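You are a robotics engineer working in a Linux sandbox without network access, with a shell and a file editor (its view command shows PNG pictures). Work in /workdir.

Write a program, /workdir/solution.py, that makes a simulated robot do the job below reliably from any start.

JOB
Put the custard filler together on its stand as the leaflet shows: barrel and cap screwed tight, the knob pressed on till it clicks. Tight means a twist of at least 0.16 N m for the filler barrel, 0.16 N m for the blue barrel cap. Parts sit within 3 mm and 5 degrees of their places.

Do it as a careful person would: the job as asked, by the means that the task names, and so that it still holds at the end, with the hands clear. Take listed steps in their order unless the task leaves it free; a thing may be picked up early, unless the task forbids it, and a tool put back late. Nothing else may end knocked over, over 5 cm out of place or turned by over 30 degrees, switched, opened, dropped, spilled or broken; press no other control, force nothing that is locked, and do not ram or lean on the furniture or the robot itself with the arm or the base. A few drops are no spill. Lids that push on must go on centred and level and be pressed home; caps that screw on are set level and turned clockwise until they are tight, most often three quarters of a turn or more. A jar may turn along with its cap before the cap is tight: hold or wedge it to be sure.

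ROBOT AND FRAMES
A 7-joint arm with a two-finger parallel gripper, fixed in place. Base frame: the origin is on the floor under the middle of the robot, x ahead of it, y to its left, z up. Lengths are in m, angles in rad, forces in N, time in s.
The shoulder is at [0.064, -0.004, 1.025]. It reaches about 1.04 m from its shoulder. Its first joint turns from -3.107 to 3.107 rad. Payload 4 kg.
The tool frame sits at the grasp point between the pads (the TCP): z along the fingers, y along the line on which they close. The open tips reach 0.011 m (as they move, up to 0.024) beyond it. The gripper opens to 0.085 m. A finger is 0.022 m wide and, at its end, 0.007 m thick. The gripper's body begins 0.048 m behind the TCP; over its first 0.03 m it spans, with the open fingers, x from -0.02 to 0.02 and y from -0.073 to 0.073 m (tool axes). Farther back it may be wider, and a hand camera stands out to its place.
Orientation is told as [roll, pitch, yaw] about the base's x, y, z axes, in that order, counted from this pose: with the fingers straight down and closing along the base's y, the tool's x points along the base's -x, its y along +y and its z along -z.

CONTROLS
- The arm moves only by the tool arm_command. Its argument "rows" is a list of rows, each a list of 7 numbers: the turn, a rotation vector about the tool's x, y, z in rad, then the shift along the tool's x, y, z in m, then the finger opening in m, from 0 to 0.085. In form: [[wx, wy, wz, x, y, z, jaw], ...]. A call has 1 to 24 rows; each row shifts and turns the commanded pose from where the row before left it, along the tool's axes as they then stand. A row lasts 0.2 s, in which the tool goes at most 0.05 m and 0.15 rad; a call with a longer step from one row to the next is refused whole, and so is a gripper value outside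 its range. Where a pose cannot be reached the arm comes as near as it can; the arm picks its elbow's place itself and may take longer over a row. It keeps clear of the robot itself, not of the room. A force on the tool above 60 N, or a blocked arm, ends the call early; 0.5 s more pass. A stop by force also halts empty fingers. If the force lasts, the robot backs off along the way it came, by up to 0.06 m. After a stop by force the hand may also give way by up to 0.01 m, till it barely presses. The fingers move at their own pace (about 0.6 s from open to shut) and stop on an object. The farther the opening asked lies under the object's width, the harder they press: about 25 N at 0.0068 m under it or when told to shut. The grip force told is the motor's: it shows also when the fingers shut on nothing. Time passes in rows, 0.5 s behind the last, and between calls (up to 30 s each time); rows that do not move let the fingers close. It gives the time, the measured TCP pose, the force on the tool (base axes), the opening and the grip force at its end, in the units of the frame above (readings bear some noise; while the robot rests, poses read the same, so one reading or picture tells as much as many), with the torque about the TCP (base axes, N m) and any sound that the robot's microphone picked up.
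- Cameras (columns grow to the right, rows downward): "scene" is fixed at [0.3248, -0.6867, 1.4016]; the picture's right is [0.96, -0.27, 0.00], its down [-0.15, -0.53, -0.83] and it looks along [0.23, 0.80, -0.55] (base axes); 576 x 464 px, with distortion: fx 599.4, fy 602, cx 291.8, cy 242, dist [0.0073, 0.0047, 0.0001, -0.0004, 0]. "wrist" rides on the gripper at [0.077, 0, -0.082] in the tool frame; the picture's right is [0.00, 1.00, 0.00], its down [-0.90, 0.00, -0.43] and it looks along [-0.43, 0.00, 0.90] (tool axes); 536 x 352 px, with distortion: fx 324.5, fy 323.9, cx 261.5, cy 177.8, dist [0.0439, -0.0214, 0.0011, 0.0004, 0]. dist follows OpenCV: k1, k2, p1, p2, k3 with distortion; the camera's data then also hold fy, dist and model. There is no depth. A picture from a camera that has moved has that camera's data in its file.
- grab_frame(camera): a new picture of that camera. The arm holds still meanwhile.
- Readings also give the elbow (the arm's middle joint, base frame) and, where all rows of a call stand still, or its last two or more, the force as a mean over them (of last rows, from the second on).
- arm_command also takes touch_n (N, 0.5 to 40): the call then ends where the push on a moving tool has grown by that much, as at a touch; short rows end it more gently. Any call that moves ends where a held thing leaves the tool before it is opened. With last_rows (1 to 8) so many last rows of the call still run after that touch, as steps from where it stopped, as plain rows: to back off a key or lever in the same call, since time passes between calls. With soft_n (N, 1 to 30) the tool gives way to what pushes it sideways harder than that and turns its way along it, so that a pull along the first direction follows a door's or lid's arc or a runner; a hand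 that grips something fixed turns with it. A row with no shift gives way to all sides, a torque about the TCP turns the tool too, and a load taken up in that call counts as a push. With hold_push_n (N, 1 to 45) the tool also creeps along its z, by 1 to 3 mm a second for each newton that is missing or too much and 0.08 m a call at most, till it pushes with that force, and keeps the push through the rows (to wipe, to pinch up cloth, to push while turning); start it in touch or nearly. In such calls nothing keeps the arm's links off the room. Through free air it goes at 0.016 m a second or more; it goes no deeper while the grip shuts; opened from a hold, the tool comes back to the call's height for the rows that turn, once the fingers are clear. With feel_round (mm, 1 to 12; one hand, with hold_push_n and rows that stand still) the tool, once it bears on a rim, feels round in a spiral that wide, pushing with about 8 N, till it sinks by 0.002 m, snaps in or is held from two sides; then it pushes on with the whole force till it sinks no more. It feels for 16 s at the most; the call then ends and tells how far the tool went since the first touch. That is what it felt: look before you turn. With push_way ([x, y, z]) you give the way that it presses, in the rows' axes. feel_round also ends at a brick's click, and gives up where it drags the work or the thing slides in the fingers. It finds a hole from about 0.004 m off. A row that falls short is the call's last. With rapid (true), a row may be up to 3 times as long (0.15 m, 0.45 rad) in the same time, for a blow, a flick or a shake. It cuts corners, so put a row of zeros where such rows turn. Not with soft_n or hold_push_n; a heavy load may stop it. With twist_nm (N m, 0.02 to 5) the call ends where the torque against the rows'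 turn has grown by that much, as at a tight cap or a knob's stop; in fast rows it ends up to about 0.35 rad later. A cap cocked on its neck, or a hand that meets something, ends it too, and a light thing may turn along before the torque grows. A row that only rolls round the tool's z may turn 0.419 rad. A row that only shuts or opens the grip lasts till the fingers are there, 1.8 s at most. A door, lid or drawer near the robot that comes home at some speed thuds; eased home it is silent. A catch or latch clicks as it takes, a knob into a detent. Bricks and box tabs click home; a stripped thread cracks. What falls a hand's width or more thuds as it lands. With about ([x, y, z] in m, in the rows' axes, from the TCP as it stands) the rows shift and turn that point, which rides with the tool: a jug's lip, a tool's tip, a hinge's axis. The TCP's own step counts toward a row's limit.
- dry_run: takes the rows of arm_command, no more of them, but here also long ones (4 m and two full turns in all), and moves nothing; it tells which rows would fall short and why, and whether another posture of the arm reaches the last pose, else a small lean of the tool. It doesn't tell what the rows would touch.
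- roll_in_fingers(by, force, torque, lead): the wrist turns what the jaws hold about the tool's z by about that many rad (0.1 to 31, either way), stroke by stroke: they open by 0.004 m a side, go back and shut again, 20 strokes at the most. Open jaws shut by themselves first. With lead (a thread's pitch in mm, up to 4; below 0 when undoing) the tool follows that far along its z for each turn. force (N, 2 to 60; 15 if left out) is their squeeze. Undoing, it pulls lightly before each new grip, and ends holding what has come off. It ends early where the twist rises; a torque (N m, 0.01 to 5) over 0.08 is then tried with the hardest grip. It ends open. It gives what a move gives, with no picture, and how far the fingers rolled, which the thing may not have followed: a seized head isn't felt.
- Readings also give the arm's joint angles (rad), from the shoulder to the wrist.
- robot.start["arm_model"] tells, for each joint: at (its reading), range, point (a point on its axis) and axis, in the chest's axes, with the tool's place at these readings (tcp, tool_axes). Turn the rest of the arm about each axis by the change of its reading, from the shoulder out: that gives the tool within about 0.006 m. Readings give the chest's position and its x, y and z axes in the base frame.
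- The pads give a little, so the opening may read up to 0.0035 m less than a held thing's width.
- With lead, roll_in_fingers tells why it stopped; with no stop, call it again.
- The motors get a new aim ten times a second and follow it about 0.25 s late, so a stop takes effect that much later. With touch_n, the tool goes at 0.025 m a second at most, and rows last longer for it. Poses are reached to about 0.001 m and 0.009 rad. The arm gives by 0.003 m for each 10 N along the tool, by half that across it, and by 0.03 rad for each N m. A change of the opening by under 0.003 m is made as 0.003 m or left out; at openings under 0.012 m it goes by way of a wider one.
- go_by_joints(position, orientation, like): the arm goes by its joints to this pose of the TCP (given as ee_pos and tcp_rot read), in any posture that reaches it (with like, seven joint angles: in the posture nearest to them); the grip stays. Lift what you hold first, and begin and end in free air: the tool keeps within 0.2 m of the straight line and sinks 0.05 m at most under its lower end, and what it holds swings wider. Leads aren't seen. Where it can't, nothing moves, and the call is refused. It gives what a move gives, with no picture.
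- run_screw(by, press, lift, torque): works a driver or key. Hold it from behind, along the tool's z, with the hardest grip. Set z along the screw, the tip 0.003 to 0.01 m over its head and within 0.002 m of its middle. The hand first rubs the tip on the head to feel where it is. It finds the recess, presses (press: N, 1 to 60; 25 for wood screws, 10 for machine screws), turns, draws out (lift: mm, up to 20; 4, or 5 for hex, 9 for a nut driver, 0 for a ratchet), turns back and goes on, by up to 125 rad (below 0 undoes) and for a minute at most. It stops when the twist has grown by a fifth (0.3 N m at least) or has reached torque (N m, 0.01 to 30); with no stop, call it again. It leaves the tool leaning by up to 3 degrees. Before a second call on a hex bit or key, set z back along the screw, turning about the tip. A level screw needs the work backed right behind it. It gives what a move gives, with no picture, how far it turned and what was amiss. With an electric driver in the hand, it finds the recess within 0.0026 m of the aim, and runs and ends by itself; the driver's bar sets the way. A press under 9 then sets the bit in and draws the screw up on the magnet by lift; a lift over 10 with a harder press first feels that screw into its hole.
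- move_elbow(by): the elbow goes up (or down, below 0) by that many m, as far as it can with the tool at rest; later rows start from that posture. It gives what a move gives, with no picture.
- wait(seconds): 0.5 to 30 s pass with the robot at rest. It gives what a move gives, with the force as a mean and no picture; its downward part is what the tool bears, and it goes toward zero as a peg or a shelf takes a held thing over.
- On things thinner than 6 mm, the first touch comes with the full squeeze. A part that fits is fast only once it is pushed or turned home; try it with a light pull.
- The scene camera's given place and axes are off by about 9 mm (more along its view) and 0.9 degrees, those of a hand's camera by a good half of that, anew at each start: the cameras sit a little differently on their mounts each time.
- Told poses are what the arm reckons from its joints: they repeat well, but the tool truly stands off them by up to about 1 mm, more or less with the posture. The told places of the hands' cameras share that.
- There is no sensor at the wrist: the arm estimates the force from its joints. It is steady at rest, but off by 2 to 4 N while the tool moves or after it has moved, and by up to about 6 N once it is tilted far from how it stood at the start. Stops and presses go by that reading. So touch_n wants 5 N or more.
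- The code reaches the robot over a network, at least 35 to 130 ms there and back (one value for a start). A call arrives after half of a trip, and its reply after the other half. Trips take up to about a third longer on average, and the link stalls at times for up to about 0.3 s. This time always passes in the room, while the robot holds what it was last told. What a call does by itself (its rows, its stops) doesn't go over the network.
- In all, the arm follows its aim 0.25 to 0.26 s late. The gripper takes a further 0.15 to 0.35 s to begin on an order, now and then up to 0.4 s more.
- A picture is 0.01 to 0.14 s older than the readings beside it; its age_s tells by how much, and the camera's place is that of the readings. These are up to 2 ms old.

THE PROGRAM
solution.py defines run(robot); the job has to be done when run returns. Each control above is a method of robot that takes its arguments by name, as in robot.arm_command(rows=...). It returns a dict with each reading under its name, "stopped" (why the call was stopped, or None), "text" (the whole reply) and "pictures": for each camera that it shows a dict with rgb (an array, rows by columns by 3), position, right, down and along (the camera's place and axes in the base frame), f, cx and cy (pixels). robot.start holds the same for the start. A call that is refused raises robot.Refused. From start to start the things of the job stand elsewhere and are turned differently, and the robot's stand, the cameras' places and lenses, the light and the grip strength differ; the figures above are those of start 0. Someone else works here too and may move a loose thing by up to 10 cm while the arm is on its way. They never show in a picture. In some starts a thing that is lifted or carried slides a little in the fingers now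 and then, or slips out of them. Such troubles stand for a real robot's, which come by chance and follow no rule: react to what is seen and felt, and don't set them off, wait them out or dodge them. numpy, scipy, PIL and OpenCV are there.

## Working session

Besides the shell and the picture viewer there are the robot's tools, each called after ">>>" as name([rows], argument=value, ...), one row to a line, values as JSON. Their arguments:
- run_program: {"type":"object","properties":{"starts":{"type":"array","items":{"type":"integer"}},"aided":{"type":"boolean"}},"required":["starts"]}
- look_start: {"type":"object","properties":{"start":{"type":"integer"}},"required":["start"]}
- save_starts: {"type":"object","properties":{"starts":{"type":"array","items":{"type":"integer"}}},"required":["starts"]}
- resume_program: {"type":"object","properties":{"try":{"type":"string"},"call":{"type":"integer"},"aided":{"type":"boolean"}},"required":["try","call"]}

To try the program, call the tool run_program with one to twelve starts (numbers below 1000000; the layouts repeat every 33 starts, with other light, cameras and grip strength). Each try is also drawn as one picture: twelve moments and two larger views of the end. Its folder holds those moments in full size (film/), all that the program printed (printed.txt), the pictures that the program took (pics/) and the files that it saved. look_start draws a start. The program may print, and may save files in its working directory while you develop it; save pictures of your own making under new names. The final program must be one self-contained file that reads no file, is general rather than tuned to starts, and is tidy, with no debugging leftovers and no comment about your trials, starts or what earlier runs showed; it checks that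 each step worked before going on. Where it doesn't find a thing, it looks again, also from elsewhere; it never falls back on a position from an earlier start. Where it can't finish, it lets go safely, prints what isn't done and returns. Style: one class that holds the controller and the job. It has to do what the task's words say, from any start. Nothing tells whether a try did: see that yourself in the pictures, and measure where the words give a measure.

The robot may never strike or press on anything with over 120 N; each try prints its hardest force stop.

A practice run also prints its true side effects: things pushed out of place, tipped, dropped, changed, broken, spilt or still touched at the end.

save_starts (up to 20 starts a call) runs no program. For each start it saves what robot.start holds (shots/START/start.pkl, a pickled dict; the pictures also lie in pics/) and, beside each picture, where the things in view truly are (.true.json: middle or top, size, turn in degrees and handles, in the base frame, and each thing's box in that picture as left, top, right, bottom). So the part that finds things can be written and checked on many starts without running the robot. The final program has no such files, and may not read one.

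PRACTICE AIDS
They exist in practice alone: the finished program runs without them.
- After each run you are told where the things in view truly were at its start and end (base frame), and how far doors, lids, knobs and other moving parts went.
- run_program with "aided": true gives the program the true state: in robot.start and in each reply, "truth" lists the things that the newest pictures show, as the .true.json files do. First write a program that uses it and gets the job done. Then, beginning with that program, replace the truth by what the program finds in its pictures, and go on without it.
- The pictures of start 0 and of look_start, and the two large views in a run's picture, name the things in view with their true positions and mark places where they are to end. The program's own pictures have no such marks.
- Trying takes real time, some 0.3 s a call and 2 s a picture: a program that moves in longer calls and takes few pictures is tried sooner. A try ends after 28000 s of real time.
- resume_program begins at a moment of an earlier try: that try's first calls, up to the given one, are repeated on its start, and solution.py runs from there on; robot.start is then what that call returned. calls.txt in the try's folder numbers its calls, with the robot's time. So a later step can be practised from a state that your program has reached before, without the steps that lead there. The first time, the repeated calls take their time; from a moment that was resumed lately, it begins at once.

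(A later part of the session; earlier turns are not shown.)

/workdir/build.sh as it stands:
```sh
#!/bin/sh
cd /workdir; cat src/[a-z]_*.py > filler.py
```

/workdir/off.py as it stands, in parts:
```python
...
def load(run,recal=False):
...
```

```bash
cd /workdir && cat src/e_ctl.py; cat dev.py faults.py dev_solution.py; cat t19.py
```

```text
class Filler:
    """The arm's controller and the job. A step that goes wrong raises RuntimeError."""

    def __init__(self, robot):
        self.robot = robot
        self.reading = robot.start
        arm = robot.start["arm_model"]
        self.arm = SimpleNamespace(
            origin=np.array(robot.start["chest position"]), at=np.array(arm["at"]),
            points=np.array(arm["point"]), axes=unit(arm["axis"]), range=np.array(arm["range"]),
            tcp=np.array(arm["tcp"]), tool=np.array(arm["tool_axes"]).T)
        self.aim = self.hand        # the commanded pose
        self.jaw = OPEN             # the commanded opening
        self.mount = np.zeros(6)    # how the camera sits off its told place
        self.yellow = None          # the board's colour in this light
        self.board = None           # frames: origin on the floor, and rotation
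        self.stand = None
        self.parts = {}             # poses of the parts that are not in the hand
        self.not_at = {name: [] for name in PARTS}      # places where they were sought in vain
        self.handled = set()        # the parts that have been picked up
        self.offered = set()        # the parts that have been brought over the stand
        self.fitted = []            # the parts that are home
        self.clicked = False
        self.held = None            # the part in the hand
        self.grip = None            # its pose there
        self.first_grip = None      # its pose there when it was taken
        self.rng = np.random.default_rng(0)

    # ------------------------------------------------------------ moving

    @property
    def hand(self):
        """The measured pose of the hand."""
        rotation = Rotation.from_euler("xyz", self.reading["tcp_rot"]).as_matrix()
        return np.array(self.reading["ee_pos"]), rotation @ np.diag([-1.0, 1.0, -1.0])

    def note(self, reading):
        """Takes in a reply, and notices when the held part is gone."""
        self.reading = reading
        if reading["stopped"]:
            self.aim = self.hand
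        if self.held and not self.gripping(self.held):
            name, self.held = self.held, None
            raise RuntimeError(f"the {name} slipped out of the fingers")

    def gripping(self, name):
        return abs(self.reading["opening"] - PARTS[name].width + 0.0005) < 0.0045 and (
            self.reading["grip_force"] > 8)

    def move(self, goal, step=0.04, **guard):
        """Goes straight to the pose; tells whether it got there."""
        poses = poses_between(self.aim, goal, step, 0.13)
        for first in range(0, len(poses), 24):
            leg = poses[first:first + 24]
            rows = rows_through(self.aim, leg, self.jaw)
            self.aim = leg[-1]
            self.note(self.robot.arm_command(rows=rows, **guard))
            shift, twist = self.hand[0] - leg[-1][0], turn_of(self.hand[1] @ leg[-1][1].T)
            if (self.reading["stopped"] or np.linalg.norm(shift) > 0.006
                    or np.linalg.norm(twist) > 0.04):
                self.aim = self.hand
                return False
            if not guard:
                self.aim = self.aim[0] + 0.4 * shift, turn(0.4 * twist) @ self.aim[1]
        return True

    def feel_to(self, goal, step=0.004, force=8):
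        """Goes to the pose unless something is in the way; tells how far it fell short."""
        for _ in range(4):
            before = self.hand[0]
            if self.move(goal, step, touch_n=force):
                break
            if np.linalg.norm(self.hand[0] - before) < 0.0015:
                break
        return np.linalg.norm(goal[0] - self.hand[0])

    def swing_to(self, goal):
        """Goes by the joints, into the elbow-up posture; tells whether it got there."""
        posture = arm_posture(self.arm, goal)
        if posture is None:
            return False
        angles = Rotation.from_matrix(goal[1] @ np.diag([-1.0, 1.0, -1.0])).as_euler("xyz")
        try:
            reading = self.robot.go_by_joints(position=goal[0].tolist(), like=posture.tolist(),
                                              orientation=angles.tolist())
        except self.robot.Refused:
            return False
        self.aim = goal
        self.note(reading)
        arrived = not reading["stopped"] and np.linalg.norm(self.hand[0] - goal[0]) < 0.005
        self.aim = goal if arrived else self.hand
        return arrived

    def command(self, rows, **options):
        """Runs rows whose outcome is left to the arm's feel."""
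        self.jaw = rows[-1][6]
        self.note(self.robot.arm_command(rows=np.array(rows, float).tolist(), **options))
        self.aim = self.hand

    def set_jaw(self, opening):
        self.jaw = float(np.clip(opening, 0, OPEN))
        self.note(self.robot.arm_command(rows=[[0.0] * 6 + [self.jaw]]))

    def rest(self, seconds=0.5):
        self.note(self.robot.wait(seconds=seconds))

    # ------------------------------------------------------------ keeping clear

    @property
    def neck(self):
        return self.stand[0] + UP * (NECK_TOP - shape("neck").height), UP

    def place_of(self, name, home=True):
        """A part's pose on the stand: where it is home, or where it first rests."""
        height = PARTS[name].home if home else PARTS[name].rests
        return self.stand[0] + UP * (NECK_TOP + height), UP

    @property
    def stack_top(self):
        tops = [self.place_of(name)[0][2] + shape(name).height for name in self.fitted]
        return max([NECK_TOP] + tops)

    @property
    def due(self):
        """The part that goes on next."""
        return list(PARTS)[len(self.fitted)]

    def solids(self, but=None):
        """The poses of all round things on the table."""
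        holder = from_frame(self.board, HOLDER_PLACE), UP
        poses = {"holder": holder, "neck": self.neck, **self.parts}
        return {name: pose for name, pose in poses.items() if name != but}

    def floor_gap(self, points):
        """How high the lowest of the points is over the table and the board."""
        points = points[points[:, 2] < points[:, 2].min() + 0.01]
        return min(points[:, 2].min() - TABLE_TOP,
                   box_distance(in_frame(self.board, points), BOARD_BOX).min())

    def thing_gaps(self, points, but=None):
        """How far each point is from what stands on the table, up to 0.05 m."""
        x, y, z = in_frame(self.board, points).T
        face = (LEAFLET_FOOT - x) * np.cos(LEAFLET_LEAN) + (z - TABLE_TOP) * np.sin(LEAFLET_LEAN)
        gaps = np.minimum(np.max([face, np.abs(y) - LEAFLET_HALF_WIDTH, z - LEAFLET_TOP], 0),
                          np.maximum(BACK_CLUTTER[0][0] - x, z - BACK_CLUTTER[1][2]))
        gaps = np.minimum(gaps, 0.05)
        near = np.flatnonzero(np.sum((points - self.stand[0] - 0.82 * UP) ** 2, 1) < 0.15 ** 2)
        local = in_frame(self.stand, points[near])
        for box in STAND_BOXES:
            gaps[near] = np.minimum(gaps[near], box_distance(local, box))
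        for name, pose in self.solids(but).items():
            reach = np.hypot(shape(name).radius, shape(name).height / 2) + 0.05
            near = np.flatnonzero(np.sum((points - middle(name, pose)) ** 2, 1) < reach ** 2)
            gaps[near] = np.minimum(gaps[near], part_distance(points[near], name, pose))
        return gaps

    def free_air(self, pose, opening=OPEN):
        """How far the hand, with what it holds, is from everything at this pose."""
        points = hand_points(round((PARTS[self.held].width if self.held else opening) / MM))
        if self.held:
            points = np.vstack([points, part_points(self.held, self.grip)])
        points = from_frame(pose, points)
        return min(self.floor_gap(points), self.thing_gaps(points).min())

    def reachable(self, pose):
        return arm_posture(self.arm, pose) is not None

    def routes(self, goal, opening, margin):
        """Ways to the pose, the lowest first: up, across, perhaps by way of nearer in, and down."""
        ends = []
        for pose in (self.aim, goal):
            lifted = [(lift, shifted(pose, UP * lift))
                      for lift in (0, 0.02, 0.05, 0.09, 0.14, 0.2, 0.27)]
            ends.append([(lift, end) for lift, end in lifted if self.free_air(end, opening) > margin
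                         and (lift == 0 or self.reachable(end))])
        options = []
        for (up, first), (down, last) in itertools.product(*ends):
            options.append((up + down, [first, last]))
            centre = (first[0] + last[0]) / 2
            for z in (max(first[0][2], last[0][2]), 1.12):
                inner = np.r_[unit(centre[:2]) * min(0.45, np.linalg.norm(centre[:2]) - 0.08), z]
                options.append((up + down + z - 0.7,
                                [first, (inner, hand_down(np.arctan2(inner[1], inner[0]))), last]))
        for _, corners in sorted(options, key=lambda option: option[0]):
            poses = [pose for a, b in zip(corners, corners[1:])
                     for pose in poses_between(a, b, 0.025, 0.15)]
            order = self.rng.permutation(len(poses))
            if (all(self.free_air(poses[k], opening) > margin for k in order)
                    and all(self.reachable(pose) for pose in poses[1:-1:3])):
                yield corners + [goal]

    def travel(self, goal, opening=OPEN):
        """Goes to the pose, by way of home if the wrist has flipped; tells whether it got there."""
        arrived = self.follow_route(goal, opening)
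        posture = arm_posture(self.arm, self.aim)
        if self.reading["joint angles"][5] < 0 and posture is not None and posture[5] > 0.5:
            self.go_home()
            arrived = self.follow_route(goal, opening)
        return arrived

    def follow_route(self, goal, opening=OPEN):
        """Goes to the pose clear of everything; empty fingers take the opening on the way."""
        for margin in (0.022, 0.01):
            for corners in itertools.islice(self.routes(goal, opening, margin), 3):
                poses = [pose for a, b in zip([self.aim] + corners, corners)
                         for pose in poses_between(a, b, 0.15, 0.7)][:24]
                verdict = self.robot.dry_run(rows=rows_through(self.aim, poses, self.jaw))
                if "fall short" in verdict["text"]:
                    continue
                for last, corner in zip([self.aim] + corners, corners):
                    if not all(map(np.allclose, last, corner)) and not self.move(corner):
                        raise RuntimeError("the arm was held up on its way")
                    if not self.held and self.jaw != opening:
                        self.set_jaw(opening)
                return True
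        return False

    def back_off(self):
        """Draws the hand up, leaning it outward where the arm needs that to get so high."""
        outward = np.arctan2(self.aim[0][1], self.aim[0][0])
        for lean in (0.0, 0.12, 0.24, 0.36):
            goal = self.aim[0] + 0.05 * way_up(self.aim[1]), leaning_out(self.aim[1], outward, lean)
            if self.reachable(goal):
                return self.move(goal, 0.012)
        return self.move(shifted(self.aim, 0.05 * way_up(self.aim[1])), 0.012)

    def go_home(self):
        """Gets clear of the work, and takes up the elbow-up posture."""
        if self.free_air(self.aim) < 0.03:
            self.back_off()
        if not self.follow_route(HOME):
            inward = -unit(self.aim[0] * [1, 1, 0])
            self.move(shifted(self.aim, 0.08 * inward + UP * max(0, 1.15 - self.aim[0][2])), 0.02)
        if not self.swing_to(HOME) and self.aim[0][2] > 1.13:
            if not self.swing_to(WRIST_STRAIGHT):
                self.move(WRIST_STRAIGHT)
                self.swing_to(WRIST_STRAIGHT)
            self.swing_to(HOME)

import sys, pickle, time, traceback, numpy as np
import filler
from filler import *
np.set_printoptions(precision=3,suppress=True,linewidth=200)
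NAMES={'brass nozzle':'nozzle','green strainer':'strainer','filler barrel':'barrel','piston rod':'piston','blue barrel cap':'cap','red stop collar':'collar','black push knob':'knob'}
INV={v:k for k,v in NAMES.items()}
class Spy:
    """logs every call and keeps the pictures"""
    limit=2300
    def __init__(s,robot):
        s._r=robot; s.start=robot.start; s.Refused=robot.Refused; s.shots=[]; s.last=robot.start; s.n=0; s.tag=''; s.truth={t['name']:t for t in robot.start.get('truth',[])}
        s.f=open('calls.log','w')
    def __getattr__(s,name):
        fn=getattr(s._r,name)
        def call(**kw):
            if s.last.get('time_s',0)>s.limit: raise KeyError('dev time limit')
            try: r=fn(**kw)
            except s.Refused as e:
                print('   ! refused',s.n,name,str(e)[:300]); s.f.write(f'- refused {name} {e}\n'); raise
            s.n+=1
            for t in r.get('truth',[]): s.truth[t['name']]=t
            if name=='grab_frame':
                pic=dict(r['pictures'][kw['camera']]); pic['png']=cv2.imencode('.png',pic.pop('rgb'))[1]
                s.shots.append(dict(pic=pic,reading={k:s.last[k] for k in('ee_pos','tcp_rot','opening','time_s')},truth=r.get('truth'),tag=s.tag,cam=kw['camera'],n=s.n))
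                s.f.write(f'{s.n} shot {len(s.shots)-1} {s.tag}\n')
            elif name=='dry_run':
                if 'short' in r['text']: s.f.write(f'{s.n} dry {r["text"][:300]}\n')
            else:
                s.last=r
                std=('time_s','ee_pos','tcp_rot','force','mean force','torque','opening','grip_force','joint angles','elbow','joints allow','chest','stops so far')
                extra=[l for l in r['text'].split('\n') if not l.startswith(std)]
                k={a:(len(b) if a=='rows' else b) for a,b in kw.items() if a not in('like','orientation','position','push_way')}
                s.f.write(f"{s.n} {name[:4]} {k} t={r['time_s']} p={r['ee_pos']} r={r['tcp_rot']} F={r['force']} T={r['torque']} o={r['opening']} g={r['grip_force']} J={np.round(r.get('joint angles',[]),2).tolist()} {' | '.join(extra)}\n")
                if any(w in r['text'] for w in('heard','limit','left the tool','out of reach','blocked')) or 'feel_round' in kw: print('   !',s.n,' | '.join(extra)[:200])
            s.f.flush(); return r
        return call
    def save(s,**kw):
        pickle.dump(dict(start=s.start,shots=s.shots,**kw),open('shots.pkl','wb'))
FITS=[]
_fit=filler.fit_part
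def fit(name,pose,*a,**k):
    p,s=_fit(name,pose,*a,**k); FITS.append(f"{name[:3]} d{((middle(name,p)-middle(name,pose))*1000).round(1)} {np.degrees(angle_between(p[1],pose[1])):.1f}d s{s:.2f}"); return p,s
filler.fit_part=fit
class Dev(Filler):
    events=[]
    def err(s,n,pose=None):
        t=s.robot.truth.get(INV[n]); pose=pose or s.parts.get(n)
        if pose is None: return f'{n[:3]} NONE'
        if t is None: return f'{n[:3]} at {middle(n,pose)} {np.degrees(angle_between(pose[1],UP)):.0f}'
        e=np.linalg.norm(middle(n,pose)-t['centre'])*1000; a=np.degrees(angle_between(pose[1],UP)); dt=a-t['tilt']
        if n=='collar': dt=min(a,180-a)-min(t['tilt'],180-t['tilt'])
        return f"{n[:3]} {e:.1f}mm,{dt:.0f}d"+(' !!' if e>3 or abs(dt)>6 else '')
    def say(s,*a): print(f"{s.robot.n} t{s.reading['time_s']:.0f}",*a)
    def look(s):
        v=super().look(); v.shot=len(s.robot.shots)-1; return v
    states={}
    def snap(s,label):
        import copy; s.states[s.robot.n]=(label,copy.deepcopy({k:v for k,v in s.__dict__.items() if k not in('robot','reading') and not callable(v)}))
    def fit_on(s,name): s.snap('fit_on '+name); s.say('=====',name); super().fit_on(name)
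    def stand_barrel_up(s):
        if not s.handled: s.snap('barrel up')
        super().stand_barrel_up()
    def put_on(s): s.snap('put_on'); s.robot.tag='put'; super().put_on()
    def screw_down(s,name): s.snap('screw'); r=super().screw_down(name); s.say('screwed',r); return r
    def try_twist(s,*a): n=s.robot.n; r=super().try_twist(*a); s.say('  twist %.2f'%r,s.robot.n-n,'calls'); return r
    def free_hand(s): s.snap('free_hand'); s.say('free hand',s.held); super().free_hand()
    def take_stock(s):
        s.snap('take_stock'); s.robot.tag='survey'; super().take_stock(); t=s.robot.truth.get('filler stand')
        s.say('found',', '.join(s.err(n) for n in PARTS if n not in s.fitted),'board',s.board[0][:2],np.degrees(turn_of(s.board[1])[2]).round(),np.degrees(turn_of(s.stand[1])[2]).round(),'stand',s.stand[0][:2])
    def search(s,name,views,near=None,*a,**k):
        state=dict(name=name,shots=[v.shot for v in views],near=near,a=a,k=k,parts=dict(s.parts),fitted=list(s.fitted),stand=s.stand,board=s.board,truth=s.robot.truth.get(INV[name]))
        t=time.time(); r=super().search(name,views,near,*a,**k); state['result']=r; s.events.append(state)
        if near is not None and s.robot.tag!='survey': s.say('  search',s.err(name,r[0]) if r[0] else 'none','%.2f'%r[1],FITS[-1][-5:],'%.1fs'%(time.time()-t),len(views))
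        return r
    def locate(s,name):
        s.robot.tag='locate '+name; super().locate(name); s.say('located',s.err(name))
    def choose_grip(s,name,goals,*a):
        t=time.time(); r=super().choose_grip(name,goals,*a)
        if r: g=to_hand(r[0],s.parts[name]); s.say('grip',name,'goals',len(goals or []),f"lean {np.degrees(np.arctan2(g[1][0],-g[1][2])):.0f} tilt {np.degrees(angle_between(r[0][1][:,2],-UP)):.0f} head {np.degrees(swing_and_heading(r[0])[1]):.0f} foot {g[0]*1000} open {r[1]*1000:.0f} {time.time()-t:.1f}s")
        else: s.say('NO grip',name,len(goals or []),f'{time.time()-t:.1f}s')
        return r
    def reach_for(s,name,*a):
        s.robot.tag='reach '+name
        try: super().reach_for(name,*a)
        finally: s.say('  reach',FITS[-1])
    def measure_grip(s,view):
        k=len(FITS); before=s.grip; r=super().measure_grip(view); s.robot.shots[view.shot].update(tag='held '+s.held,grip=before); s.say('  held',FITS[k:k+1],'%.1f'%(r*1000),s.err(s.held,to_base(view.hand,s.grip))); return r
    def settle_stand(s,*a,**k):
        k0=len(FITS); r=super().settle_stand(*a,**k); t=s.robot.truth.get('filler stand'); s.say("  stand",max(FITS[k0:],key=lambda f:f[-4:]),((s.stand[0]-(t['centre'] if t else 0))[:2]*1000).round(1)); return r
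    def lower_onto(s,name,hand):
        n=s.robot.n; r=super().lower_onto(name,hand); s.say('  lower',name,r,((s.hand[0]-hand[0])*1000).round(1),s.robot.n-n,'calls'); return r
    def height_on_stand(s,name,home):
        s.robot.tag='check '+name; k=len(FITS); r=super().height_on_stand(name,home); t=s.robot.truth.get(INV[name]); s.say('check',name,r and round(r*1000,1),FITS[k:],t and (t['centre'],t['tilt'])); return r
def main(robot,resume=None,action=None):
    sys.stdout=open('log.txt','w',buffering=1); t=time.time()
    r=Spy(robot)
    if resume:
        D=pickle.load(open(f'/workdir/runs/{resume[0]}/shots.pkl','rb')); r.start=dict(D['start']); r.start.update({k:v for k,v in robot.start.items() if k!='arm_model'}); r.n=resume[1]; r.truth={**D['truth'],**r.truth}
    c=Dev(r)
    try:
        if resume:
            label=''
            if resume[1] in D.get('states',{}): label,state=D['states'][resume[1]]; c.__dict__.update(state)
            if 'opening' not in robot.start: c.reading=r.wait(seconds=0.5)
            if action: action(c,D)
            else:
                if label not in('free_hand','take_stock'): skip_first_stock(c)
                c.run()
        else: c.run()
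    except Exception: traceback.print_exc(file=sys.stdout)
    print('real %.0f s, cpu %.0f s'%(time.time()-t,time.process_time()))
    r.save(truth=r.truth,mount=c.mount,yellow=c.yellow,events=c.events,states=c.states)

def skip_first_stock(c):
    c.free_hand=lambda:c.__dict__.pop('free_hand'); c.take_stock=lambda:c.__dict__.pop('take_stock')
import dev, numpy as np
from filler import *
class Faulty(dev.Dev):
    pressed=False; dropped=False
    def __init__(s,robot):
        super().__init__(robot); s.frng=np.random.default_rng(int(robot.start['pictures']['scene']['rgb'].sum()))
        s.victim=list(PARTS)[s.frng.integers(7)]; print('victim',s.victim)
    def press_knob(s):
        if not s.pressed: s.pressed=True; print('FAULT no press'); return
        super().press_knob()
    def lower_onto(s,name,hand):
        if name==s.victim and not s.dropped:
            s.dropped=True; a=s.frng.uniform(0,6.28); d=s.frng.uniform(0.004,0.011); print('FAULT drop',name,d)
            s.move(shifted(s.aim,d*np.array([np.cos(a),np.sin(a),0]))); s.set_jaw(PARTS[name].width+0.014)
        return super().lower_onto(name,hand)
dev.Dev=Faulty
import sys; sys.path.insert(0,'/workdir')
import dev
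def run(robot): dev.main(robot)
"""kinematic test of the planner: parts in random resting poses"""
from off import *
from multiprocessing import Pool
import copy
cv2.setNumThreads(1)
class Rob:
    class Refused(Exception): pass
    def __init__(s,start): s.start=start
    def dry_run(s,**k): return {'text':''}
REST={'nozzle':[1.19,np.pi],'strainer':[0,1.57,np.pi],'barrel':[0,1.57,np.pi],'piston':[0,1.69],'cap':[0,np.pi],'collar':[0,1.57],'knob':[0,1.45,np.pi]}
def rest_pose(c,name,centre,polar,heading):
    axis=np.array([np.sin(polar)*np.cos(heading),np.sin(polar)*np.sin(heading),np.cos(polar)])
    foot=np.r_[centre[:2],0.85]-axis*shape(name).height/2
    for _ in range(4):
        foot=foot-UP*c.floor_gap(part_points(name,(foot,axis),0.003))
    return foot,axis
class Sim(Filler):
    @property
    def hand(s): return s.aim if hasattr(s,'aim') else HOME
    def move(s,goal,*a,**k): s.aim=goal; return True
    def swing_to(s,goal): s.aim=goal; return True
    def set_jaw(s,o): s.jaw=o
    def rest(s,*a): pass
    def gripping(s,n): return True
    def look(s): return None
    def measure_grip(s,v): return 0
    def locate(s,name):
        place=middle(name,s.parts[name]); s.look_round(place,(1.9,0,-1.9),0.17+shape(name).height/2,name)
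        if hasattr(filler,'right_way_up'): s.parts[name]=filler.right_way_up(name,s.parts[name])
    def reach_for(s,name,hand,opening):
        if not s.travel(shifted(hand,0.05*way_up(hand[1])),opening): raise RuntimeError('no free way')
        s.aim=hand; s.log.append(f"{name[:3]}{np.degrees(angle_between(s.parts[name][1],UP)):.0f}/t{np.degrees(angle_between(hand[1][:,2],-UP)):.0f}")
    def feel_to(s,goal,*a): s.aim=goal; return 0
    def sweep_out(s,name):
        t=time.time(); r=super().sweep_out(name); s.log.append('sweep %s %.0fs'%(r,time.time()-t)); return r
    def set_down(s,goals):
        name=s.held; super().set_down(goals); foot,axis=s.parts[name]; polar=angle_between(axis,UP)
        new=min(REST[name],key=lambda p:abs(p-polar))
        if name=='cap': new=0 if polar<1.05 else np.pi
        s.log.append('>%.0f,h%.0f,t%.0f'%(np.degrees(polar),1000*(lowest_height(name,foot[None],axis[None])[0]-BOARD_TOP),np.degrees(angle_between(s.aim[1][:,2],-UP))))
        s.parts[name]=rest_pose(s,name,middle(name,(foot,axis)),new,np.arctan2(axis[1],axis[0]))
STATES={}
for run in sorted(glob.glob('runs/016_*')):
    D=pickle.load(open(run+'/shots.pkl','rb')); seen=set()
    for n,(label,st) in sorted(D['states'].items()):
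        if label.startswith('fit_on') and label not in seen and len(st['parts'])==7:
            seen.add(label); STATES.setdefault(label[7:],[]).append((run,st))
    START=D['start']; START.pop('pictures',None); del D
def case(name,polar,seed):
    rng=np.random.default_rng([seed,int(polar*10),len(name)]); run,st=STATES[name][rng.integers(len(STATES[name]))]
    c=Sim(Rob(START)); c.__dict__.update({k:v for k,v in copy.deepcopy(st).items() if k in('arm','board','stand','parts','fitted')}); c.log=[]; c.aim=HOME; c.reading={**c.reading,'joint angles':[1]*7}
    old=middle(name,c.parts[name])
    while True:
        centre=old+(c.stand[0]-old)*rng.uniform(0,1)**2+rng.normal(0,0.05,3)
        pose=rest_pose(c,name,centre,polar,rng.uniform(0,7))
        if c.thing_gaps(part_points(name,pose),name).min()>0.001 and in_frame(c.board,centre)[0]>-0.2: break
    c.parts[name]=pose; return c,run
def job(a):
    name,polar,seed=a; c,run=case(name,polar,seed); pose=c.parts[name]; t=time.time()
    gap=c.thing_gaps(part_points(name,pose),name).min()
    try:
        c.fetch(name); c.bring(c.stand_goal(name)); out='ok'
    except RuntimeError as e: out=str(e)
    return name,polar,seed,out,c.log,time.time()-t,f"{run[14:]} at {in_frame(c.board,middle(name,pose))[:2].round(3)} r{np.linalg.norm(pose[0][:2]):.2f} gap {gap*1000:.0f}"
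if __name__=='__main__':
    names=sys.argv[2].split(',') if len(sys.argv)>2 else PARTS
    cases=[(n,p,s) for n in names for p in REST[n] for s in range(int(sys.argv[1]))]
    with Pool(2) as p:
        for k,g in itertools.groupby(p.imap(job,cases),key=lambda r:r[:2]):
            g=list(g); ok=[r for r in g if r[3]=='ok']
            print(k[0],round(k[1],2),f'{len(ok)}/{len(g)} picks',np.bincount([len(r[4]) for r in ok]),'t %.0f'%np.mean([r[5] for r in g]),flush=True)
            for r in g:
                if (r[3]!='ok' or os.environ.get('V')=='2') and os.environ.get('V'): print('    ',r[2],r[6],r[3],r[4][:7],flush=True)
```

```bash
cd /workdir && nproc && ./build.sh; V=2 OMP_NUM_THREADS=1 timeout 560 python t19.py 6 knob,nozzle 2>&1 | cut -c1-220
```

```text
2
knob 0 6/6 picks [0 6] t 1
     0 14 at [-0.02  -0.113] r0.67 gap 19 ok ['kno0/t8']
     1 11 at [-0.011 -0.241] r0.56 gap 50 ok ['kno0/t0']
     2 22 at [-0.102 -0.141] r0.43 gap 50 ok ['kno0/t0']
     3 25 at [-0.097 -0.084] r0.60 gap 26 ok ['kno0/t8']
     4 26 at [-0.085 -0.016] r0.60 gap 14 ok ['kno0/t16']
     5 11 at [ 0.052 -0.197] r0.61 gap 50 ok ['kno0/t0']
knob 1.45 6/6 picks [0 4 0 2] t 4
     0 26 at [-0.104 -0.098] r0.61 gap 39 ok ['kno83/t59']
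     1 5 at [-0.079 -0.049] r0.62 gap 7 ok ['kno83/t59']
     2 10 at [-0.026 -0.11 ] r0.60 gap 17 ok ['kno83/t26', '>0,h-3,t65', 'kno0/t0']
     3 32 at [-0.019 -0.176] r0.61 gap 50 ok ['kno83/t59']
     4 11 at [-0.002 -0.268] r0.57 gap 50 ok ['kno83/t59']
     5 15 at [-0.192  0.027] r0.52 gap 50 ok ['kno83/t38', '>0,h-3,t45', 'kno0/t16']
knob 3.14 6/6 picks [0 0 0 0 0 6] t 18
     0 14 at [-0.105 -0.094] r0.59 gap 33 ok ['kno180/t35', '>83,h-3,t62', 'kno83/t28', '>0,h-3,t55', 'kno0/t8']
     1 10 at [-0.101 -0.106] r0.54 gap 35 ok ['kno180/t35', '>83,h-3,t62', 'kno83/t28', '>0,h-3,t55', 'kno0/t0']
     2 25 at [-0.014 -0.212] r0.72 gap 50 ok ['kno180/t35', '>83,h-3,t62', 'kno83/t28', '>0,h-3,t55', 'kno0/t8']
     3 11 at [-0.052 -0.251] r0.53 gap 50 ok ['kno180/t35', '>83,h-3,t62', 'kno83/t39', '>0,h-3,t45', 'kno0/t0']
     4 26 at [-0.03  -0.108] r0.67 gap 15 ok ['kno180/t35', '>83,h-3,t62', 'kno83/t18', '>0,h-3,t65', 'kno0/t8']
     5 14 at [-0.083 -0.111] r0.61 gap 25 ok ['kno180/t35', '>83,h-3,t62', 'kno83/t28', '>0,h-3,t55', 'kno0/t8']
nozzle 1.19 6/6 picks [0 6] t 3
     0 3 at [-0.115  0.216] r0.54 gap 50 ok ['noz68/t23']
     1 15 at [0.018 0.331] r0.81 gap 19 ok ['noz68/t28']
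     2 22 at [-0.031  0.132] r0.52 gap 34 ok ['noz68/t36']
     3 7 at [-0.025  0.114] r0.69 gap 22 ok ['noz68/t3']
     4 5 at [-0.035  0.111] r0.65 gap 10 ok ['noz68/t16']
     5 25 at [ 0.075 -0.082] r0.75 gap 2 ok ['noz68/t19']
nozzle 3.14 6/6 picks [0 0 0 6] t 7
     0 15 at [0.046 0.206] r0.80 gap 25 ok ['noz180/t35', '>103,h-3,t43', 'noz68/t13']
     1 0 at [-0.089  0.192] r0.59 gap 46 ok ['noz180/t45', '>103,h-3,t32', 'noz68/t33']
     2 0 at [-0.012  0.117] r0.64 gap 23 ok ['noz180/t45', '>103,h-3,t32', 'noz68/t44']
     3 5 at [ 0.097 -0.019] r0.78 gap 23 ok ['noz180/t20', '>103,h-3,t57', 'noz68/t13']
     4 32 at [0.117 0.052] r0.70 gap 6 ok ['noz180/t20', '>103,h-3,t57', 'noz68/t13']
     5 22 at [0.093 0.037] r0.63 gap 19 ok ['noz180/t20', '>103,h-3,t57', 'noz68/t13']
```

```bash
cd /workdir && tail -25 runs/023_start66/log.txt | cut -c1-200; echo; grep -n "" runs/023_start76/log.txt | sed -n 1,50p | cut -c1-200; python - <<'E'
import pickle
for r in ('023_start66','023_start76','023_start69'):
    D=pickle.load(open(f'runs/{r}/shots.pkl','rb'))
    print(r,[(n,l) for n,(l,s) in sorted(D['states'].items())][:40])
E
```

```text
1152 t1988 ===== knob
1160 t2008 check knob None ['kno d[0.1 0.3 2.8] 0.0d s0.16', 'kno d[-0.2 -0.5  2.4] 0.0d s0.18', 'kno d[-0.1 -0.1 -0.2] 0.0d s0.17', 'kno d[0.  0.2 1.1] 1.5d s0.16'] ([0.761, 0.035, 0.823], 119)
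1165 t2020   search kno 3.9mm,2d !! 0.62 s0.45 0.7s 1
1165 t2020 located kno 3.9mm,2d !!
1165 t2020 NO grip knob 1 0.1s
1165 t2020 NO grip knob 24 0.8s
1165 t2020 NO grip knob 20 1.4s
1165 t2020 NO grip knob 20 1.7s
Setback: no way to grip the knob.
1165 t2020 free hand None
   ! 1166 out of reach, approached as far as the arm can: row 10 (row 10: joint 6 at its end (1 is at the shoulder); short by 0.01 m and 0.0 rad)
1195 t2070   stand col d[0.1 0.1 0. ] 0.0d s0.67 [-0.6  0.5]
1195 t2070 found kno 0.6mm,-1d board [0.63  0.026] 0.0 0.0 stand [0.63  0.031]
1195 t2070 ===== knob
1203 t2088 check knob None ['kno d[-0.5  0.4  2.3] 0.0d s0.15', 'kno d[-0.6  0.1  2.6] 0.0d s0.19', 'kno d[-0.5  0.1 -1. ] 0.0d s0.18', 'kno d[ 0.5 -0.1  0.7] 2.7d s0.18'] ([0.761, 0.035, 0.823], 119)
1207 t2098   search kno 3.1mm,1d !! 0.59 s0.37 0.8s 1
1207 t2098 located kno 3.1mm,1d !!
1207 t2098 NO grip knob 1 0.2s
1207 t2098 NO grip knob 24 1.1s
1207 t2098 NO grip knob 20 1.3s
1207 t2098 NO grip knob 20 1.5s
Setback: no way to grip the knob.
1207 t2098 free hand None
Not done: knob.
real 3403 s, cpu 372 s

1:victim nozzle
2:0 t0 free hand None
3:35 t48   stand nec d[4.3 1.7 0. ] 0.0d s0.63 [-0.7 -0.3]
4:35 t48 found noz 1.8mm,2d, str 1.7mm,1d, bar 1.0mm,1d, pis 2.0mm,0d, cap 1.3mm,2d, col 1.2mm,0d, kno 1.6mm,2d board [ 0.63  -0.022] 0.0 0.0 stand [ 0.629 -0.02 ]
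5:47 t94   search bar 0.6mm,0d 0.87 s0.73 3.8s 3
6:47 t94 located bar 0.6mm,0d
7:47 t94 NO grip barrel 4 1.6s
8:47 t94 grip barrel goals 20 lean 105 tilt 18 head 4 foot [-25.114  -0.     10.769] open 72 19.1s
9:53 t112   reach bar d[0.2 0.1 0. ] 0.0d s0.79
10:60 t121   held ['bar d[-0.5 -0.2 -0.2] 4.4d s0.87'] 0.3 bar 0.8mm,-0d
11:77 t144   search bar 1.1mm,-0d 0.86 s0.72 6.3s 3
12:77 t144 located bar 1.1mm,-0d
13:77 t144 grip barrel goals 4 lean 55 tilt 35 head -76 foot [-69.628  -0.     60.753] open 72 3.2s
14:84 t164   reach bar d[0.4 0.8 0. ] 0.0d s0.58
15:92 t176   held ['bar d[-0.4  0.1 -0.9] 0.3d s0.48'] 0.3 bar 1.0mm,-1d
16:97 t187 ===== nozzle
17:110 t203   search noz 0.7mm,0d 0.81 s0.84 5.4s 3
18:110 t203   search cap 0.8mm,1d 0.91 s0.84 3.3s 3
19:110 t203 located noz 0.7mm,0d
20:110 t203 grip nozzle goals 1 lean 0 tilt 0 head -90 foot [ 0.     0.    53.754] open 61 0.6s
21:116 t217   reach noz d[0.1 0.3 0. ] 0.0d s0.82
22:124 t226   held ['noz d[-0.1 -0.6  2.9] 3.4d s0.31'] 0.3 noz 0.7mm,0d
23:124 t226   stand nec d[0.  0.4 0. ] 0.0d s0.55 [-0.7 -0.1]
24:FAULT drop nozzle 0.009173917490573547
25:Setback: the nozzle slipped out of the fingers.
26:128 t231 free hand None
27:160 t272   stand nec d[ 0.2 -0.4  0. ] 0.0d s0.60 [-0.4 -0.5]
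28:160 t272 found noz 3.3mm,1d !!, str 1.7mm,1d, bar 1.5mm,0d, pis 1.1mm,-0d, cap 1.0mm,2d, col 1.1mm,1d, kno 1.4mm,1d board [ 0.628 -0.02 ] 0.0 0.0 stand [ 0.63  -0.021]
29:160 t272 ===== nozzle
30:168 t311 check nozzle None ['noz d[-0.3 -0.2 -2.5] 0.0d s0.28', 'noz d[ 0.2  1.1 -3.2] 0.0d s0.30', 'noz d[-0.1  0.6 -0.6] 0.0d s0.21', 'noz d[-0.5 -1.5 -0.7] 5.9d s0.32'] ([0.751, -0.062, 0.821], 
31:181 t327   search noz 0.5mm,1d 0.72 s0.47 2.9s 3
32:181 t327 located noz 0.5mm,1d
33:181 t327 NO grip nozzle 1 1.3s
34:181 t327 NO grip nozzle 60 10.3s
35:181 t327 NO grip nozzle 20 6.1s
36:193 t352   search col 0.6mm,0d 0.98 s0.83 1.5s 3
37:193 t352   search kno 1.0mm,0d 0.73 s0.60 2.8s 3
38:193 t352 located col 0.6mm,0d
39:193 t352 grip collar goals 24 lean 0 tilt 0 head -120 foot [ 0.     0.    27.073] open 48 0.7s
40:200 t370   reach col d[0.2 0.  0. ] 0.0d s0.72
41:207 t382   held ['col d[0.6 1.3 0.7] 0.8d s0.73'] 0.5 col 0.7mm,0d
42:224 t406   search noz 0.6mm,0d 0.74 s0.71 7.2s 3
43:224 t406 located noz 0.6mm,0d
44:224 t406 NO grip nozzle 1 2.6s
45:224 t406 NO grip nozzle 60 24.5s
46:224 t406 NO grip nozzle 20 6.5s
47:236 t432   search kno 0.7mm,0d 0.80 s0.63 3.4s 3
48:236 t432   search col 0.3mm,0d 0.96 s0.77 2.2s 3
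49:236 t432 located kno 0.6mm,0d
50:236 t432 grip knob goals 24 lean 0 tilt 0 head -120 foot [ 0.     0.    33.619] open 62 2.4s
023_start66 [(0, 'take_stock'), (51, 'barrel up'), (81, 'fit_on nozzle'), (114, 'put_on'), (135, 'fit_on strainer'), (156, 'put_on'), (177, 'fit_on barrel'), (199, 'put_on'), (220, 'screw'), (264, 'fit_on piston'), (286, 'free_hand'), (290, 'take_stock'), (334, 'fit_on piston'), (355, 'free_hand'), (359, 'take_stock'), (403, 'fit_on piston'), (424, 'put_on'), (452, 'fit_on cap'), (470, 'free_hand'), (474, 'take_stock'), (518, 'fit_on cap'), (539, 'put_on'), (561, 'screw'), (597, 'fit_on collar'), (649, 'put_on'), (669, 'fit_on knob'), (694, 'put_on'), (705, 'free_hand'), (709, 'take_stock'), (737, 'fit_on knob'), (749, 'free_hand'), (753, 'take_stock'), (781, 'fit_on knob'), (802, 'free_hand'), (804, 'take_stock'), (832, 'fit_on knob'), (844, 'free_hand'), (848, 'take_stock'), (876, 'fit_on knob'), (893, 'free_hand')]
023_start76 [(0, 'take_stock'), (35, 'barrel up'), (97, 'fit_on nozzle'), (119, 'put_on'), (128, 'free_hand'), (132, 'take_stock'), (160, 'fit_on nozzle'), (384, 'free_hand'), (388, 'take_stock'), (416, 'fit_on nozzle'), (639, 'free_hand'), (643, 'take_stock'), (671, 'fit_on nozzle'), (895, 'free_hand'), (899, 'take_stock'), (927, 'fit_on nozzle'), (1152, 'free_hand'), (1157, 'take_stock'), (1185, 'fit_on nozzle')]
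023_start69 [(0, 'take_stock'), (55, 'barrel up'), (76, 'free_hand'), (81, 'take_stock'), (155, 'fit_on nozzle'), (208, 'put_on'), (228, 'fit_on strainer'), (250, 'put_on'), (271, 'fit_on barrel'), (293, 'put_on'), (314, 'screw'), (355, 'fit_on piston'), (377, 'put_on'), (399, 'fit_on cap'), (421, 'free_hand'), (425, 'take_stock'), (469, 'fit_on cap'), (490, 'put_on'), (500, 'free_hand'), (504, 'take_stock'), (548, 'fit_on cap'), (645, 'free_hand'), (650, 'take_stock'), (694, 'fit_on cap'), (857, 'free_hand'), (861, 'take_stock'), (905, 'fit_on cap'), (940, 'free_hand'), (944, 'take_stock'), (988, 'fit_on cap'), (1022, 'free_hand'), (1026, 'take_stock'), (1070, 'fit_on cap'), (1103, 'free_hand'), (1116, 'take_stock'), (1160, 'fit_on cap'), (1223, 'free_hand'), (1227, 'take_stock'), (1271, 'fit_on cap'), (1368, 'free_hand')]
```

```bash
cd /workdir && cat src/f_see.py
```

```text
    # ------------------------------------------------------------ seeing

    def look(self):
        """An undistorted picture of the hand camera, taken at rest."""
        self.rest()
        picture = self.robot.grab_frame(camera="wrist")["pictures"]["wrist"]
        return self.make_view(picture, self.hand, self.reading["opening"])

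    def make_view(self, picture, hand, opening):
        focal = np.array([picture["f"], picture.get("fy", picture["f"])])
        centre = np.array([picture["cx"], picture["cy"]])
        matrix = np.vstack([np.c_[np.diag(focal), centre], [0, 0, 1]])
        maps = cv2.initUndistortRectifyMap(matrix, np.array(picture.get("dist", np.zeros(5))), None,
                                           matrix, picture["rgb"].shape[1::-1], cv2.CV_32FC1)
        rgb = cv2.remap(picture["rgb"], *maps, cv2.INTER_CUBIC, borderMode=cv2.BORDER_REPLICATE)
        axes = turn(turn_of(np.c_[picture["right"], picture["down"], picture["along"]]))
        smooth = cv2.GaussianBlur(16 * np.sqrt(rgb.astype(np.float32)), (0, 0), 0.7)
        view = SimpleNamespace(rgb=rgb, smooth=smooth, focal=focal, centre=centre, hand=hand,
                               opening=opening, told_axes=axes,
                               told_position=np.array(picture["position"]))
        self.prepare(view)
        return view

    def prepare(self, view):
        """Adds what needs the calibration: the camera's place, the fingers' mask, the paints."""
        view.axes = view.told_axes @ turn(self.mount[:3])
        view.position = view.told_position + view.told_axes @ self.mount[3:]
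        view.fingers = np.zeros(view.rgb.shape[:2], np.uint8)
        for box in finger_boxes(view.opening):
            blot(view.fingers, view, from_frame(view.hand, list(itertools.product(*zip(*box)))))
        if self.yellow is not None:
            view.paints = paint_maps(view, self.yellow)

    def viewpoints(self, target, heading, distance, name):
        """Poses with a free sight of a place, the nearest to this heading and distance first."""
        outward = np.arctan2(target[1], target[0])
        choices = itertools.product((0, 0.3, -0.3, 0.6, -0.6), (0, 0.2, 0.4, 0.6), (1, 1.2, 1.45))
        for aside, lean, farther in sorted(choices, key=lambda c: abs(c[0]) + c[1] + 2 * c[2]):
            rotation = leaning_out(hand_down(outward + heading + aside), outward, lean)
            pose = pose_to_see(target, distance * farther, rotation)
            ray = np.linspace(target, from_frame(pose, CAMERA_PLACE), 40)[5:]
            if (self.thing_gaps(ray, name).min() > 0.008 and self.free_air(pose) > 0.025
                    and self.reachable(pose)):
                yield pose

    def look_round(self, target, headings, distance, name=None):
        """Pictures of a place, with the camera about these angles round from its far side."""
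        outward = np.arctan2(target[1], target[0])
        if wrap(swing_and_heading(self.aim)[1] - outward) * headings[0] < 0:
            headings = headings[::-1]
        views = []
        for heading in headings:
            poses = itertools.islice(self.viewpoints(target, heading, distance, name), 6)
            if any(self.travel(pose) for pose in poses):
                views.append(self.look())
        if not views:
            raise RuntimeError("no place to look from")
        return views

    def likely_places(self, name, views, near, radius):
        """Where the part's paint shows, each place with the heights on which it could rest."""
        ticks = np.arange(-0.34, 0.165, 0.004), np.arange(-0.62, 0.58, 0.004), [0.0]
        local = np.stack(np.meshgrid(*ticks), -1)[:, :, 0]
        grid = from_frame(self.board, local)
        allowed = (local[..., 0] < LEAFLET_FOOT - 0.008) | (np.abs(local[..., 1]) > 0.23)
        if near is not None:
            allowed &= np.linalg.norm((grid - near)[..., :2], axis=-1) < radius
        for place in self.not_at[name]:
            allowed &= np.linalg.norm((grid - place)[..., :2], axis=-1) > 0.03
        for other, pose in self.parts.items():
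            if other != name and other not in self.fitted:
                allowed &= part_distance(grid + UP * middle(other, pose)[2], other, pose) > 0
        on_stand = box_distance(in_frame(self.stand, grid) + UP * BOARD_TOP, STAND_BOXES[0]) < 0
        off_board = np.maximum(box_distance(local + UP * TABLE_TOP, BOARD_BOX), 0)
        chance = (allowed & ~on_stand) / (1 + (off_board / 0.1) ** 2)
        places = [(place, (TABLE_TOP, BOARD_TOP)) for place in paint_peaks(
            name, views, grid, chance, (0.812, 0.825, 0.84, 0.855), 12 if near is None else 2)]
        if name in self.handled and (allowed & on_stand).any():
            rest = self.place_of(name, home=False)[0][2]
            places.append((self.stand[0], (rest, rest + 0.006, max(rest, self.stack_top))))
            for _, (_, _, top) in STAND_BOXES:
                places += [(place, (top,)) for place in paint_peaks(
                    name, views, grid, allowed & on_stand, (top + 0.008, top + 0.022), 1)]
        return places

    def search(self, name, views, near=None, radius=0.0):
        """Finds a part in any pose, anywhere or near a place; gives its pose and a score."""
        places, best = self.likely_places(name, views, near, radius), (None, 0.0)
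        for first in range(0, len(places), 4):
            if best[1] < SURE:
                best = best_of([best, self.search_at(name, views, places[first:first + 4])])
        return best

    def search_at(self, name, views, places):
        others, found = self.solids(name), []
        for place, floors in places:

            def prior(feet, axes, low=min(floors) - 0.004, high=max(floors) + 0.006):
                lowest = lowest_height(name, feet, axes)
                centres = feet + axes * shape(name).height / 2
                merit = 0.02 * (axes[:, 2] > 0.8) - 4 * np.abs(lowest - np.clip(lowest, low, high))
                for other, pose in others.items():
                    if other in PARTS and other not in self.fitted:
                        apart = np.linalg.norm(centres - middle(other, pose), axis=1)
                        merit -= 0.3 * (apart < 0.02)
                return merit - 4 * np.maximum(low - centres[:, 2], 0)

            pixels = [project(view, place + UP * (floors[-1] + 0.017))[0] for view in views]
            useful = [view for view, pixel in zip(views, pixels) if on_picture(view, pixel, 12)
                      and not view.fingers[int(pixel[1]), int(pixel[0])]][:5]
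            if useful:
                guesses = guess_poses(name, place, floors, self.rng)
                found += [(score, (pose, useful, prior)) for score, pose
                          in evolve_poses(name, *guesses, useful, prior, self.rng)]
        if not found:
            return None, 0.0
        (foot, axis), useful, prior = max(found, key=lambda entry: entry[0])[1]
        guesses = jostled(name, foot[None], axis[None], 1500, 0.006, self.rng)
        found += [(score, (pose, useful, prior)) for score, pose
                  in evolve_poses(name, *guesses, useful, prior, self.rng)]
        found.sort(key=lambda entry: -entry[0])
        candidates = [candidate for score, candidate in found[:7] if score > found[0][0] - 0.15]
        pose, useful, prior = candidates[0]
        if name in self.parts:
            candidates.append((self.parts[name], useful, prior))
        if pose[1][2] > 0.8:
            upright = middle(name, pose) - UP * shape(name).height / 2, UP
            upright = fit_part(name, upright, useful, others, (4, 3), ANY_WAY)[0]
            candidates.append((upright, useful, prior))
        pose, score = best_fit(name, candidates, others)
        return pose and right_way_up(name, pose), score

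    def levelled(self, name, pose, views):
        """The pose made exactly upright, where the part stands flat on the board or the table."""
        if pose[1][2] < np.cos(0.1):
            return pose
        upright = middle(name, pose) - UP * shape(name).height / 2, UP
        upright = fit_part(name, upright, views, self.solids(name), (2, 1.5), ANY_WAY)[0]
        floor = BOARD_TOP if self.floor_gap(upright[0][None] + UP * 0.004) < 0.008 else TABLE_TOP
        if abs(upright[0][2] - floor) > 0.0025:
            return pose
        return np.r_[upright[0][:2], floor], UP

    def survey(self, twist=0.0):
        """Pictures of the whole board and the table round it, from many sides."""
        views = []
        for aside, heading, lean in ((0, 2.4, 0.2), (0.22, 1.3, 0.35), (0.27, 0, 0.3), (0, 0, 0.55),
                                     (-0.3, 0, 0.3), (-0.25, -1.3, 0.35), (0, -2.4, 0.2)):
            target = from_frame(self.board, [-0.02, aside, 0.81])
            for nearer in (0, 0.04, 0.08, 0.12):
                pose = pose_to_see(target - nearer * unit(target * [1, 1, 0]), 0.38,
                                   hand_down(heading + twist, lean))
                if self.reachable(pose) and self.free_air(pose) > 0.025 and self.travel(pose):
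                    views.append(self.look())
                    break
        return views

    def find_board(self):
        """Finds the board from high up, looking farther round while it is not seen well."""
        views = []
        for x, y in ((0.62, 0), (0.58, 0.25), (0.58, -0.25), (0.45, 0), (0.4, 0.45), (0.4, -0.45)):
            self.move(pose_to_see(np.array([x, y, 0.81]), 0.5, hand_down(np.arctan2(y, x), 0.44)))
            views.append(self.look())
            self.board, fit = find_rectangle(views, (np.array([0.6, 0, 0]), np.eye(3)), 0.6,
                                             BOARD_BOX[1][:2], True)
            if fit > 0.7:
                break
        if fit < 0.45:
            raise RuntimeError("the board is not to be seen")
        self.stand = self.board
        return views

    def find_stand(self, views):
        """Finds the stand exactly, looking closer if it is not clear in these pictures. A part
        that no longer shows in its place, but elsewhere, counts as loose again."""
        if self.settle_stand(views, 0.005) > 0.55 or self.held:
            return
        top = max(pose[0][2] + shape(name).height for name, pose in self.tops())
        close = self.look_round(self.stand[0] + UP * top, (2.1, 0.7, -0.7, -2.1), 0.19)
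        while (self.settle_stand(close, 0.005) < SEEN and self.fitted
               and self.fitted[-1] not in SCREWED):
            name = self.fitted[-1]
            pose, score = self.search(name, views)
            if score < FOUND or np.linalg.norm(pose[0] - self.parts[name][0]) < 0.008:
                return
            self.parts[self.fitted.pop()] = pose

    def tops(self):
        """Names and poses of what may be topmost on the stand."""
        tops = [(name, self.place_of(name)) for name in self.fitted[-1:]] or [("neck", self.neck)]
        if self.due in self.offered and not self.held:
            tops += [(self.due, self.place_of(self.due, home))
                     for home in {False, self.due in SCREWED}]
        return tops

    def settle_stand(self, views, doubt=0.0, trust=1.0):
        """Corrects the stand's place by the top of what is on it; tells how well that fits."""
        best, shift = 0.0, np.zeros(3)
        for name, expected in self.tops():
            others = {other: self.place_of(other) for other in self.fitted if other != name}
            starts = [shifted(expected, [x, y, 0])
                      for x, y in itertools.product({-doubt, 0, doubt}, repeat=2)]
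            pose, support = best_of_fits(name, starts, views, others, (5, 3, 2, 1.5), LEVEL)
            if support > max(best, SEEN) and (
                    self.held or painted_share(name, pose, views, others) > PAINTED):
                best, shift = support, pose[0] - expected[0]
        self.shift_stand(trust * shift)
        return best

    def shift_stand(self, shift):
        self.stand = shifted(self.stand, shift * [1, 1, 0])
        self.parts.update({name: self.place_of(name) for name in self.fitted})

    def get_bearings(self):
        """Finds the board and calibrates the camera; gives the pictures that it took."""
        if not self.swing_to(HOME):
            self.move(HOME)
        views = self.find_board()
        for twist in (0.0, 0.35, -0.35):
            views += self.survey(twist)
            mount = calibrate(views)
            if mount is not None:
                break
        else:
            raise RuntimeError("the camera could not be calibrated")
        self.mount = mount
        self.yellow = np.median(np.vstack([view.rgb[board_pixels(view.rgb)] for view in views]), 0)
        for view in views:
            self.prepare(view)
        return views

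    def take_stock(self):
        """Finds the board, the stand and all loose parts."""
        first = self.yellow is None
        views = self.get_bearings() if first else self.survey(self.rng.uniform(-0.3, 0.3))
        if len(views) < 3:
            raise RuntimeError("no place to look from")
        for view in views if self.held else ():
            blot(view.fingers, view, part_points(self.held, to_base(view.hand, self.grip)))
        self.board = find_rectangle(views, self.board, 0.45, BOARD_BOX[1][:2], True)[0]
        stand = find_rectangle(views, self.board, 0.3, STAND_BOXES[0][1][:2], False)[0]
        unmoved = not first and np.linalg.norm(stand[0] - self.stand[0]) < 0.007
        self.stand = self.stand[0] if unmoved else stand[0], stand[1]
        former, self.parts = self.parts, {name: self.place_of(name) for name in self.fitted}
        for name in ("cap", "strainer", "collar", "barrel", "nozzle", "knob", "piston"):
            if name not in self.fitted and name != self.held:
                pose, score = None, 0.0
                if name in former:
                    pose, score = self.search(name, views, middle(name, former[name]), 0.04)
                if score < SURE:
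                    pose, score = best_of([(pose, score), self.search(name, views)])
                if score > FOUND - 0.1:
                    self.parts[name] = pose
        if self.due in self.offered and not self.held:
            self.parts.setdefault(self.due, self.place_of(self.due, home=False))
        self.find_stand(views)

    def locate(self, name):
        """Finds a loose part exactly from close by, and with it the parts next to it."""
        if name not in self.parts:
            self.not_at[name] = []
            raise RuntimeError(f"the {name} is not to be seen")
        for _ in range(3):
            place = middle(name, self.parts[name])
            views = self.look_round(place, (1.9, 0, -1.9), 0.17 + shape(name).height / 2, name)
            pose, score = self.search(name, views, place, 0.03 + shape(name).height / 2)
            if score < FOUND:
                self.not_at[name].append(place)
                raise RuntimeError(f"the {name} is not where it seemed to be")
            self.parts[name], self.not_at[name] = self.levelled(name, pose, views), []
            if np.linalg.norm(middle(name, pose) - place) < 0.045:
                break
        for other in set(self.parts) - set(self.fitted) - {name}:
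            there = middle(other, self.parts[other])
            if np.linalg.norm(there - place) < 0.09 + shape(other).height / 2:
                pose, score = self.search(other, views, there, 0.03 + shape(other).height / 2)
                if score > SURE:
                    self.parts[other] = pose

    def measure_grip(self, view):
        """Sees how the held part sits in the fingers; tells how far its foot has shifted.

        One picture shows depth poorly, so the part counts as unmoved unless it clearly has slid.
        """
        name, hand = self.held, view.hand
        expected = to_base(hand, self.grip)
        pinch = np.array([0, 0, 0.012])

        def prior(feet, axes):
            feet, axes = in_frame(hand, feet), axes @ hand[1]
            along = np.clip(np.sum((pinch - feet) * axes, 1), *PARTS[name].band)[:, None]
            nearest, tipped = feet + along * axes - pinch, axes - self.grip[1]
            slid = np.linalg.norm(feet + along * tipped - self.grip[0], axis=1)
            return (-20 * np.abs(nearest[:, 1]) - 0.5 * np.abs(axes[:, 1])
                    - 10 * np.maximum(np.linalg.norm(nearest, axis=1) - 0.018, 0)
                    - 2 * slid - 0.1 * np.linalg.norm(tipped, axis=1))

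        size = self.rng.uniform(0, 1, (800, 1))
        turns = Rotation.from_rotvec(size * self.rng.normal(0, [0, 0.5, 0], (800, 3)))
        slides = size * self.rng.normal(0, [0.006, 0, 0.01], (800, 3))
        feet = turns.apply(self.grip[0] - pinch) + pinch + slides
        guesses = from_frame(hand, feet), turns.apply(self.grip[1]) @ hand[1].T
        poses = [pose for _, pose in evolve_poses(name, *guesses, [view], prior, self.rng)]
        pose, score = best_fit(name, [(fit_part(name, pose, [view], {}, (6, 4))[0], [view], prior)
                                      for pose in poses + [expected]], {})
        for believed in (to_base(hand, self.first_grip), expected):
            kept, support = fit_part(name, believed, [view], {}, (4, 3, 2, 1.5), hand[1].T[:2])
            shift = kept[0] - believed[0]
            if (np.linalg.norm(shift) < 0.002
                    and score_fit(name, kept, support, [view], prior) > score - 0.15):
                pose = shifted(believed, shift / 2)
                break
        else:
            if score < SEEN:
                return np.inf
        self.grip = to_hand(hand, pose)
        return np.linalg.norm(pose[0] - expected[0])
```

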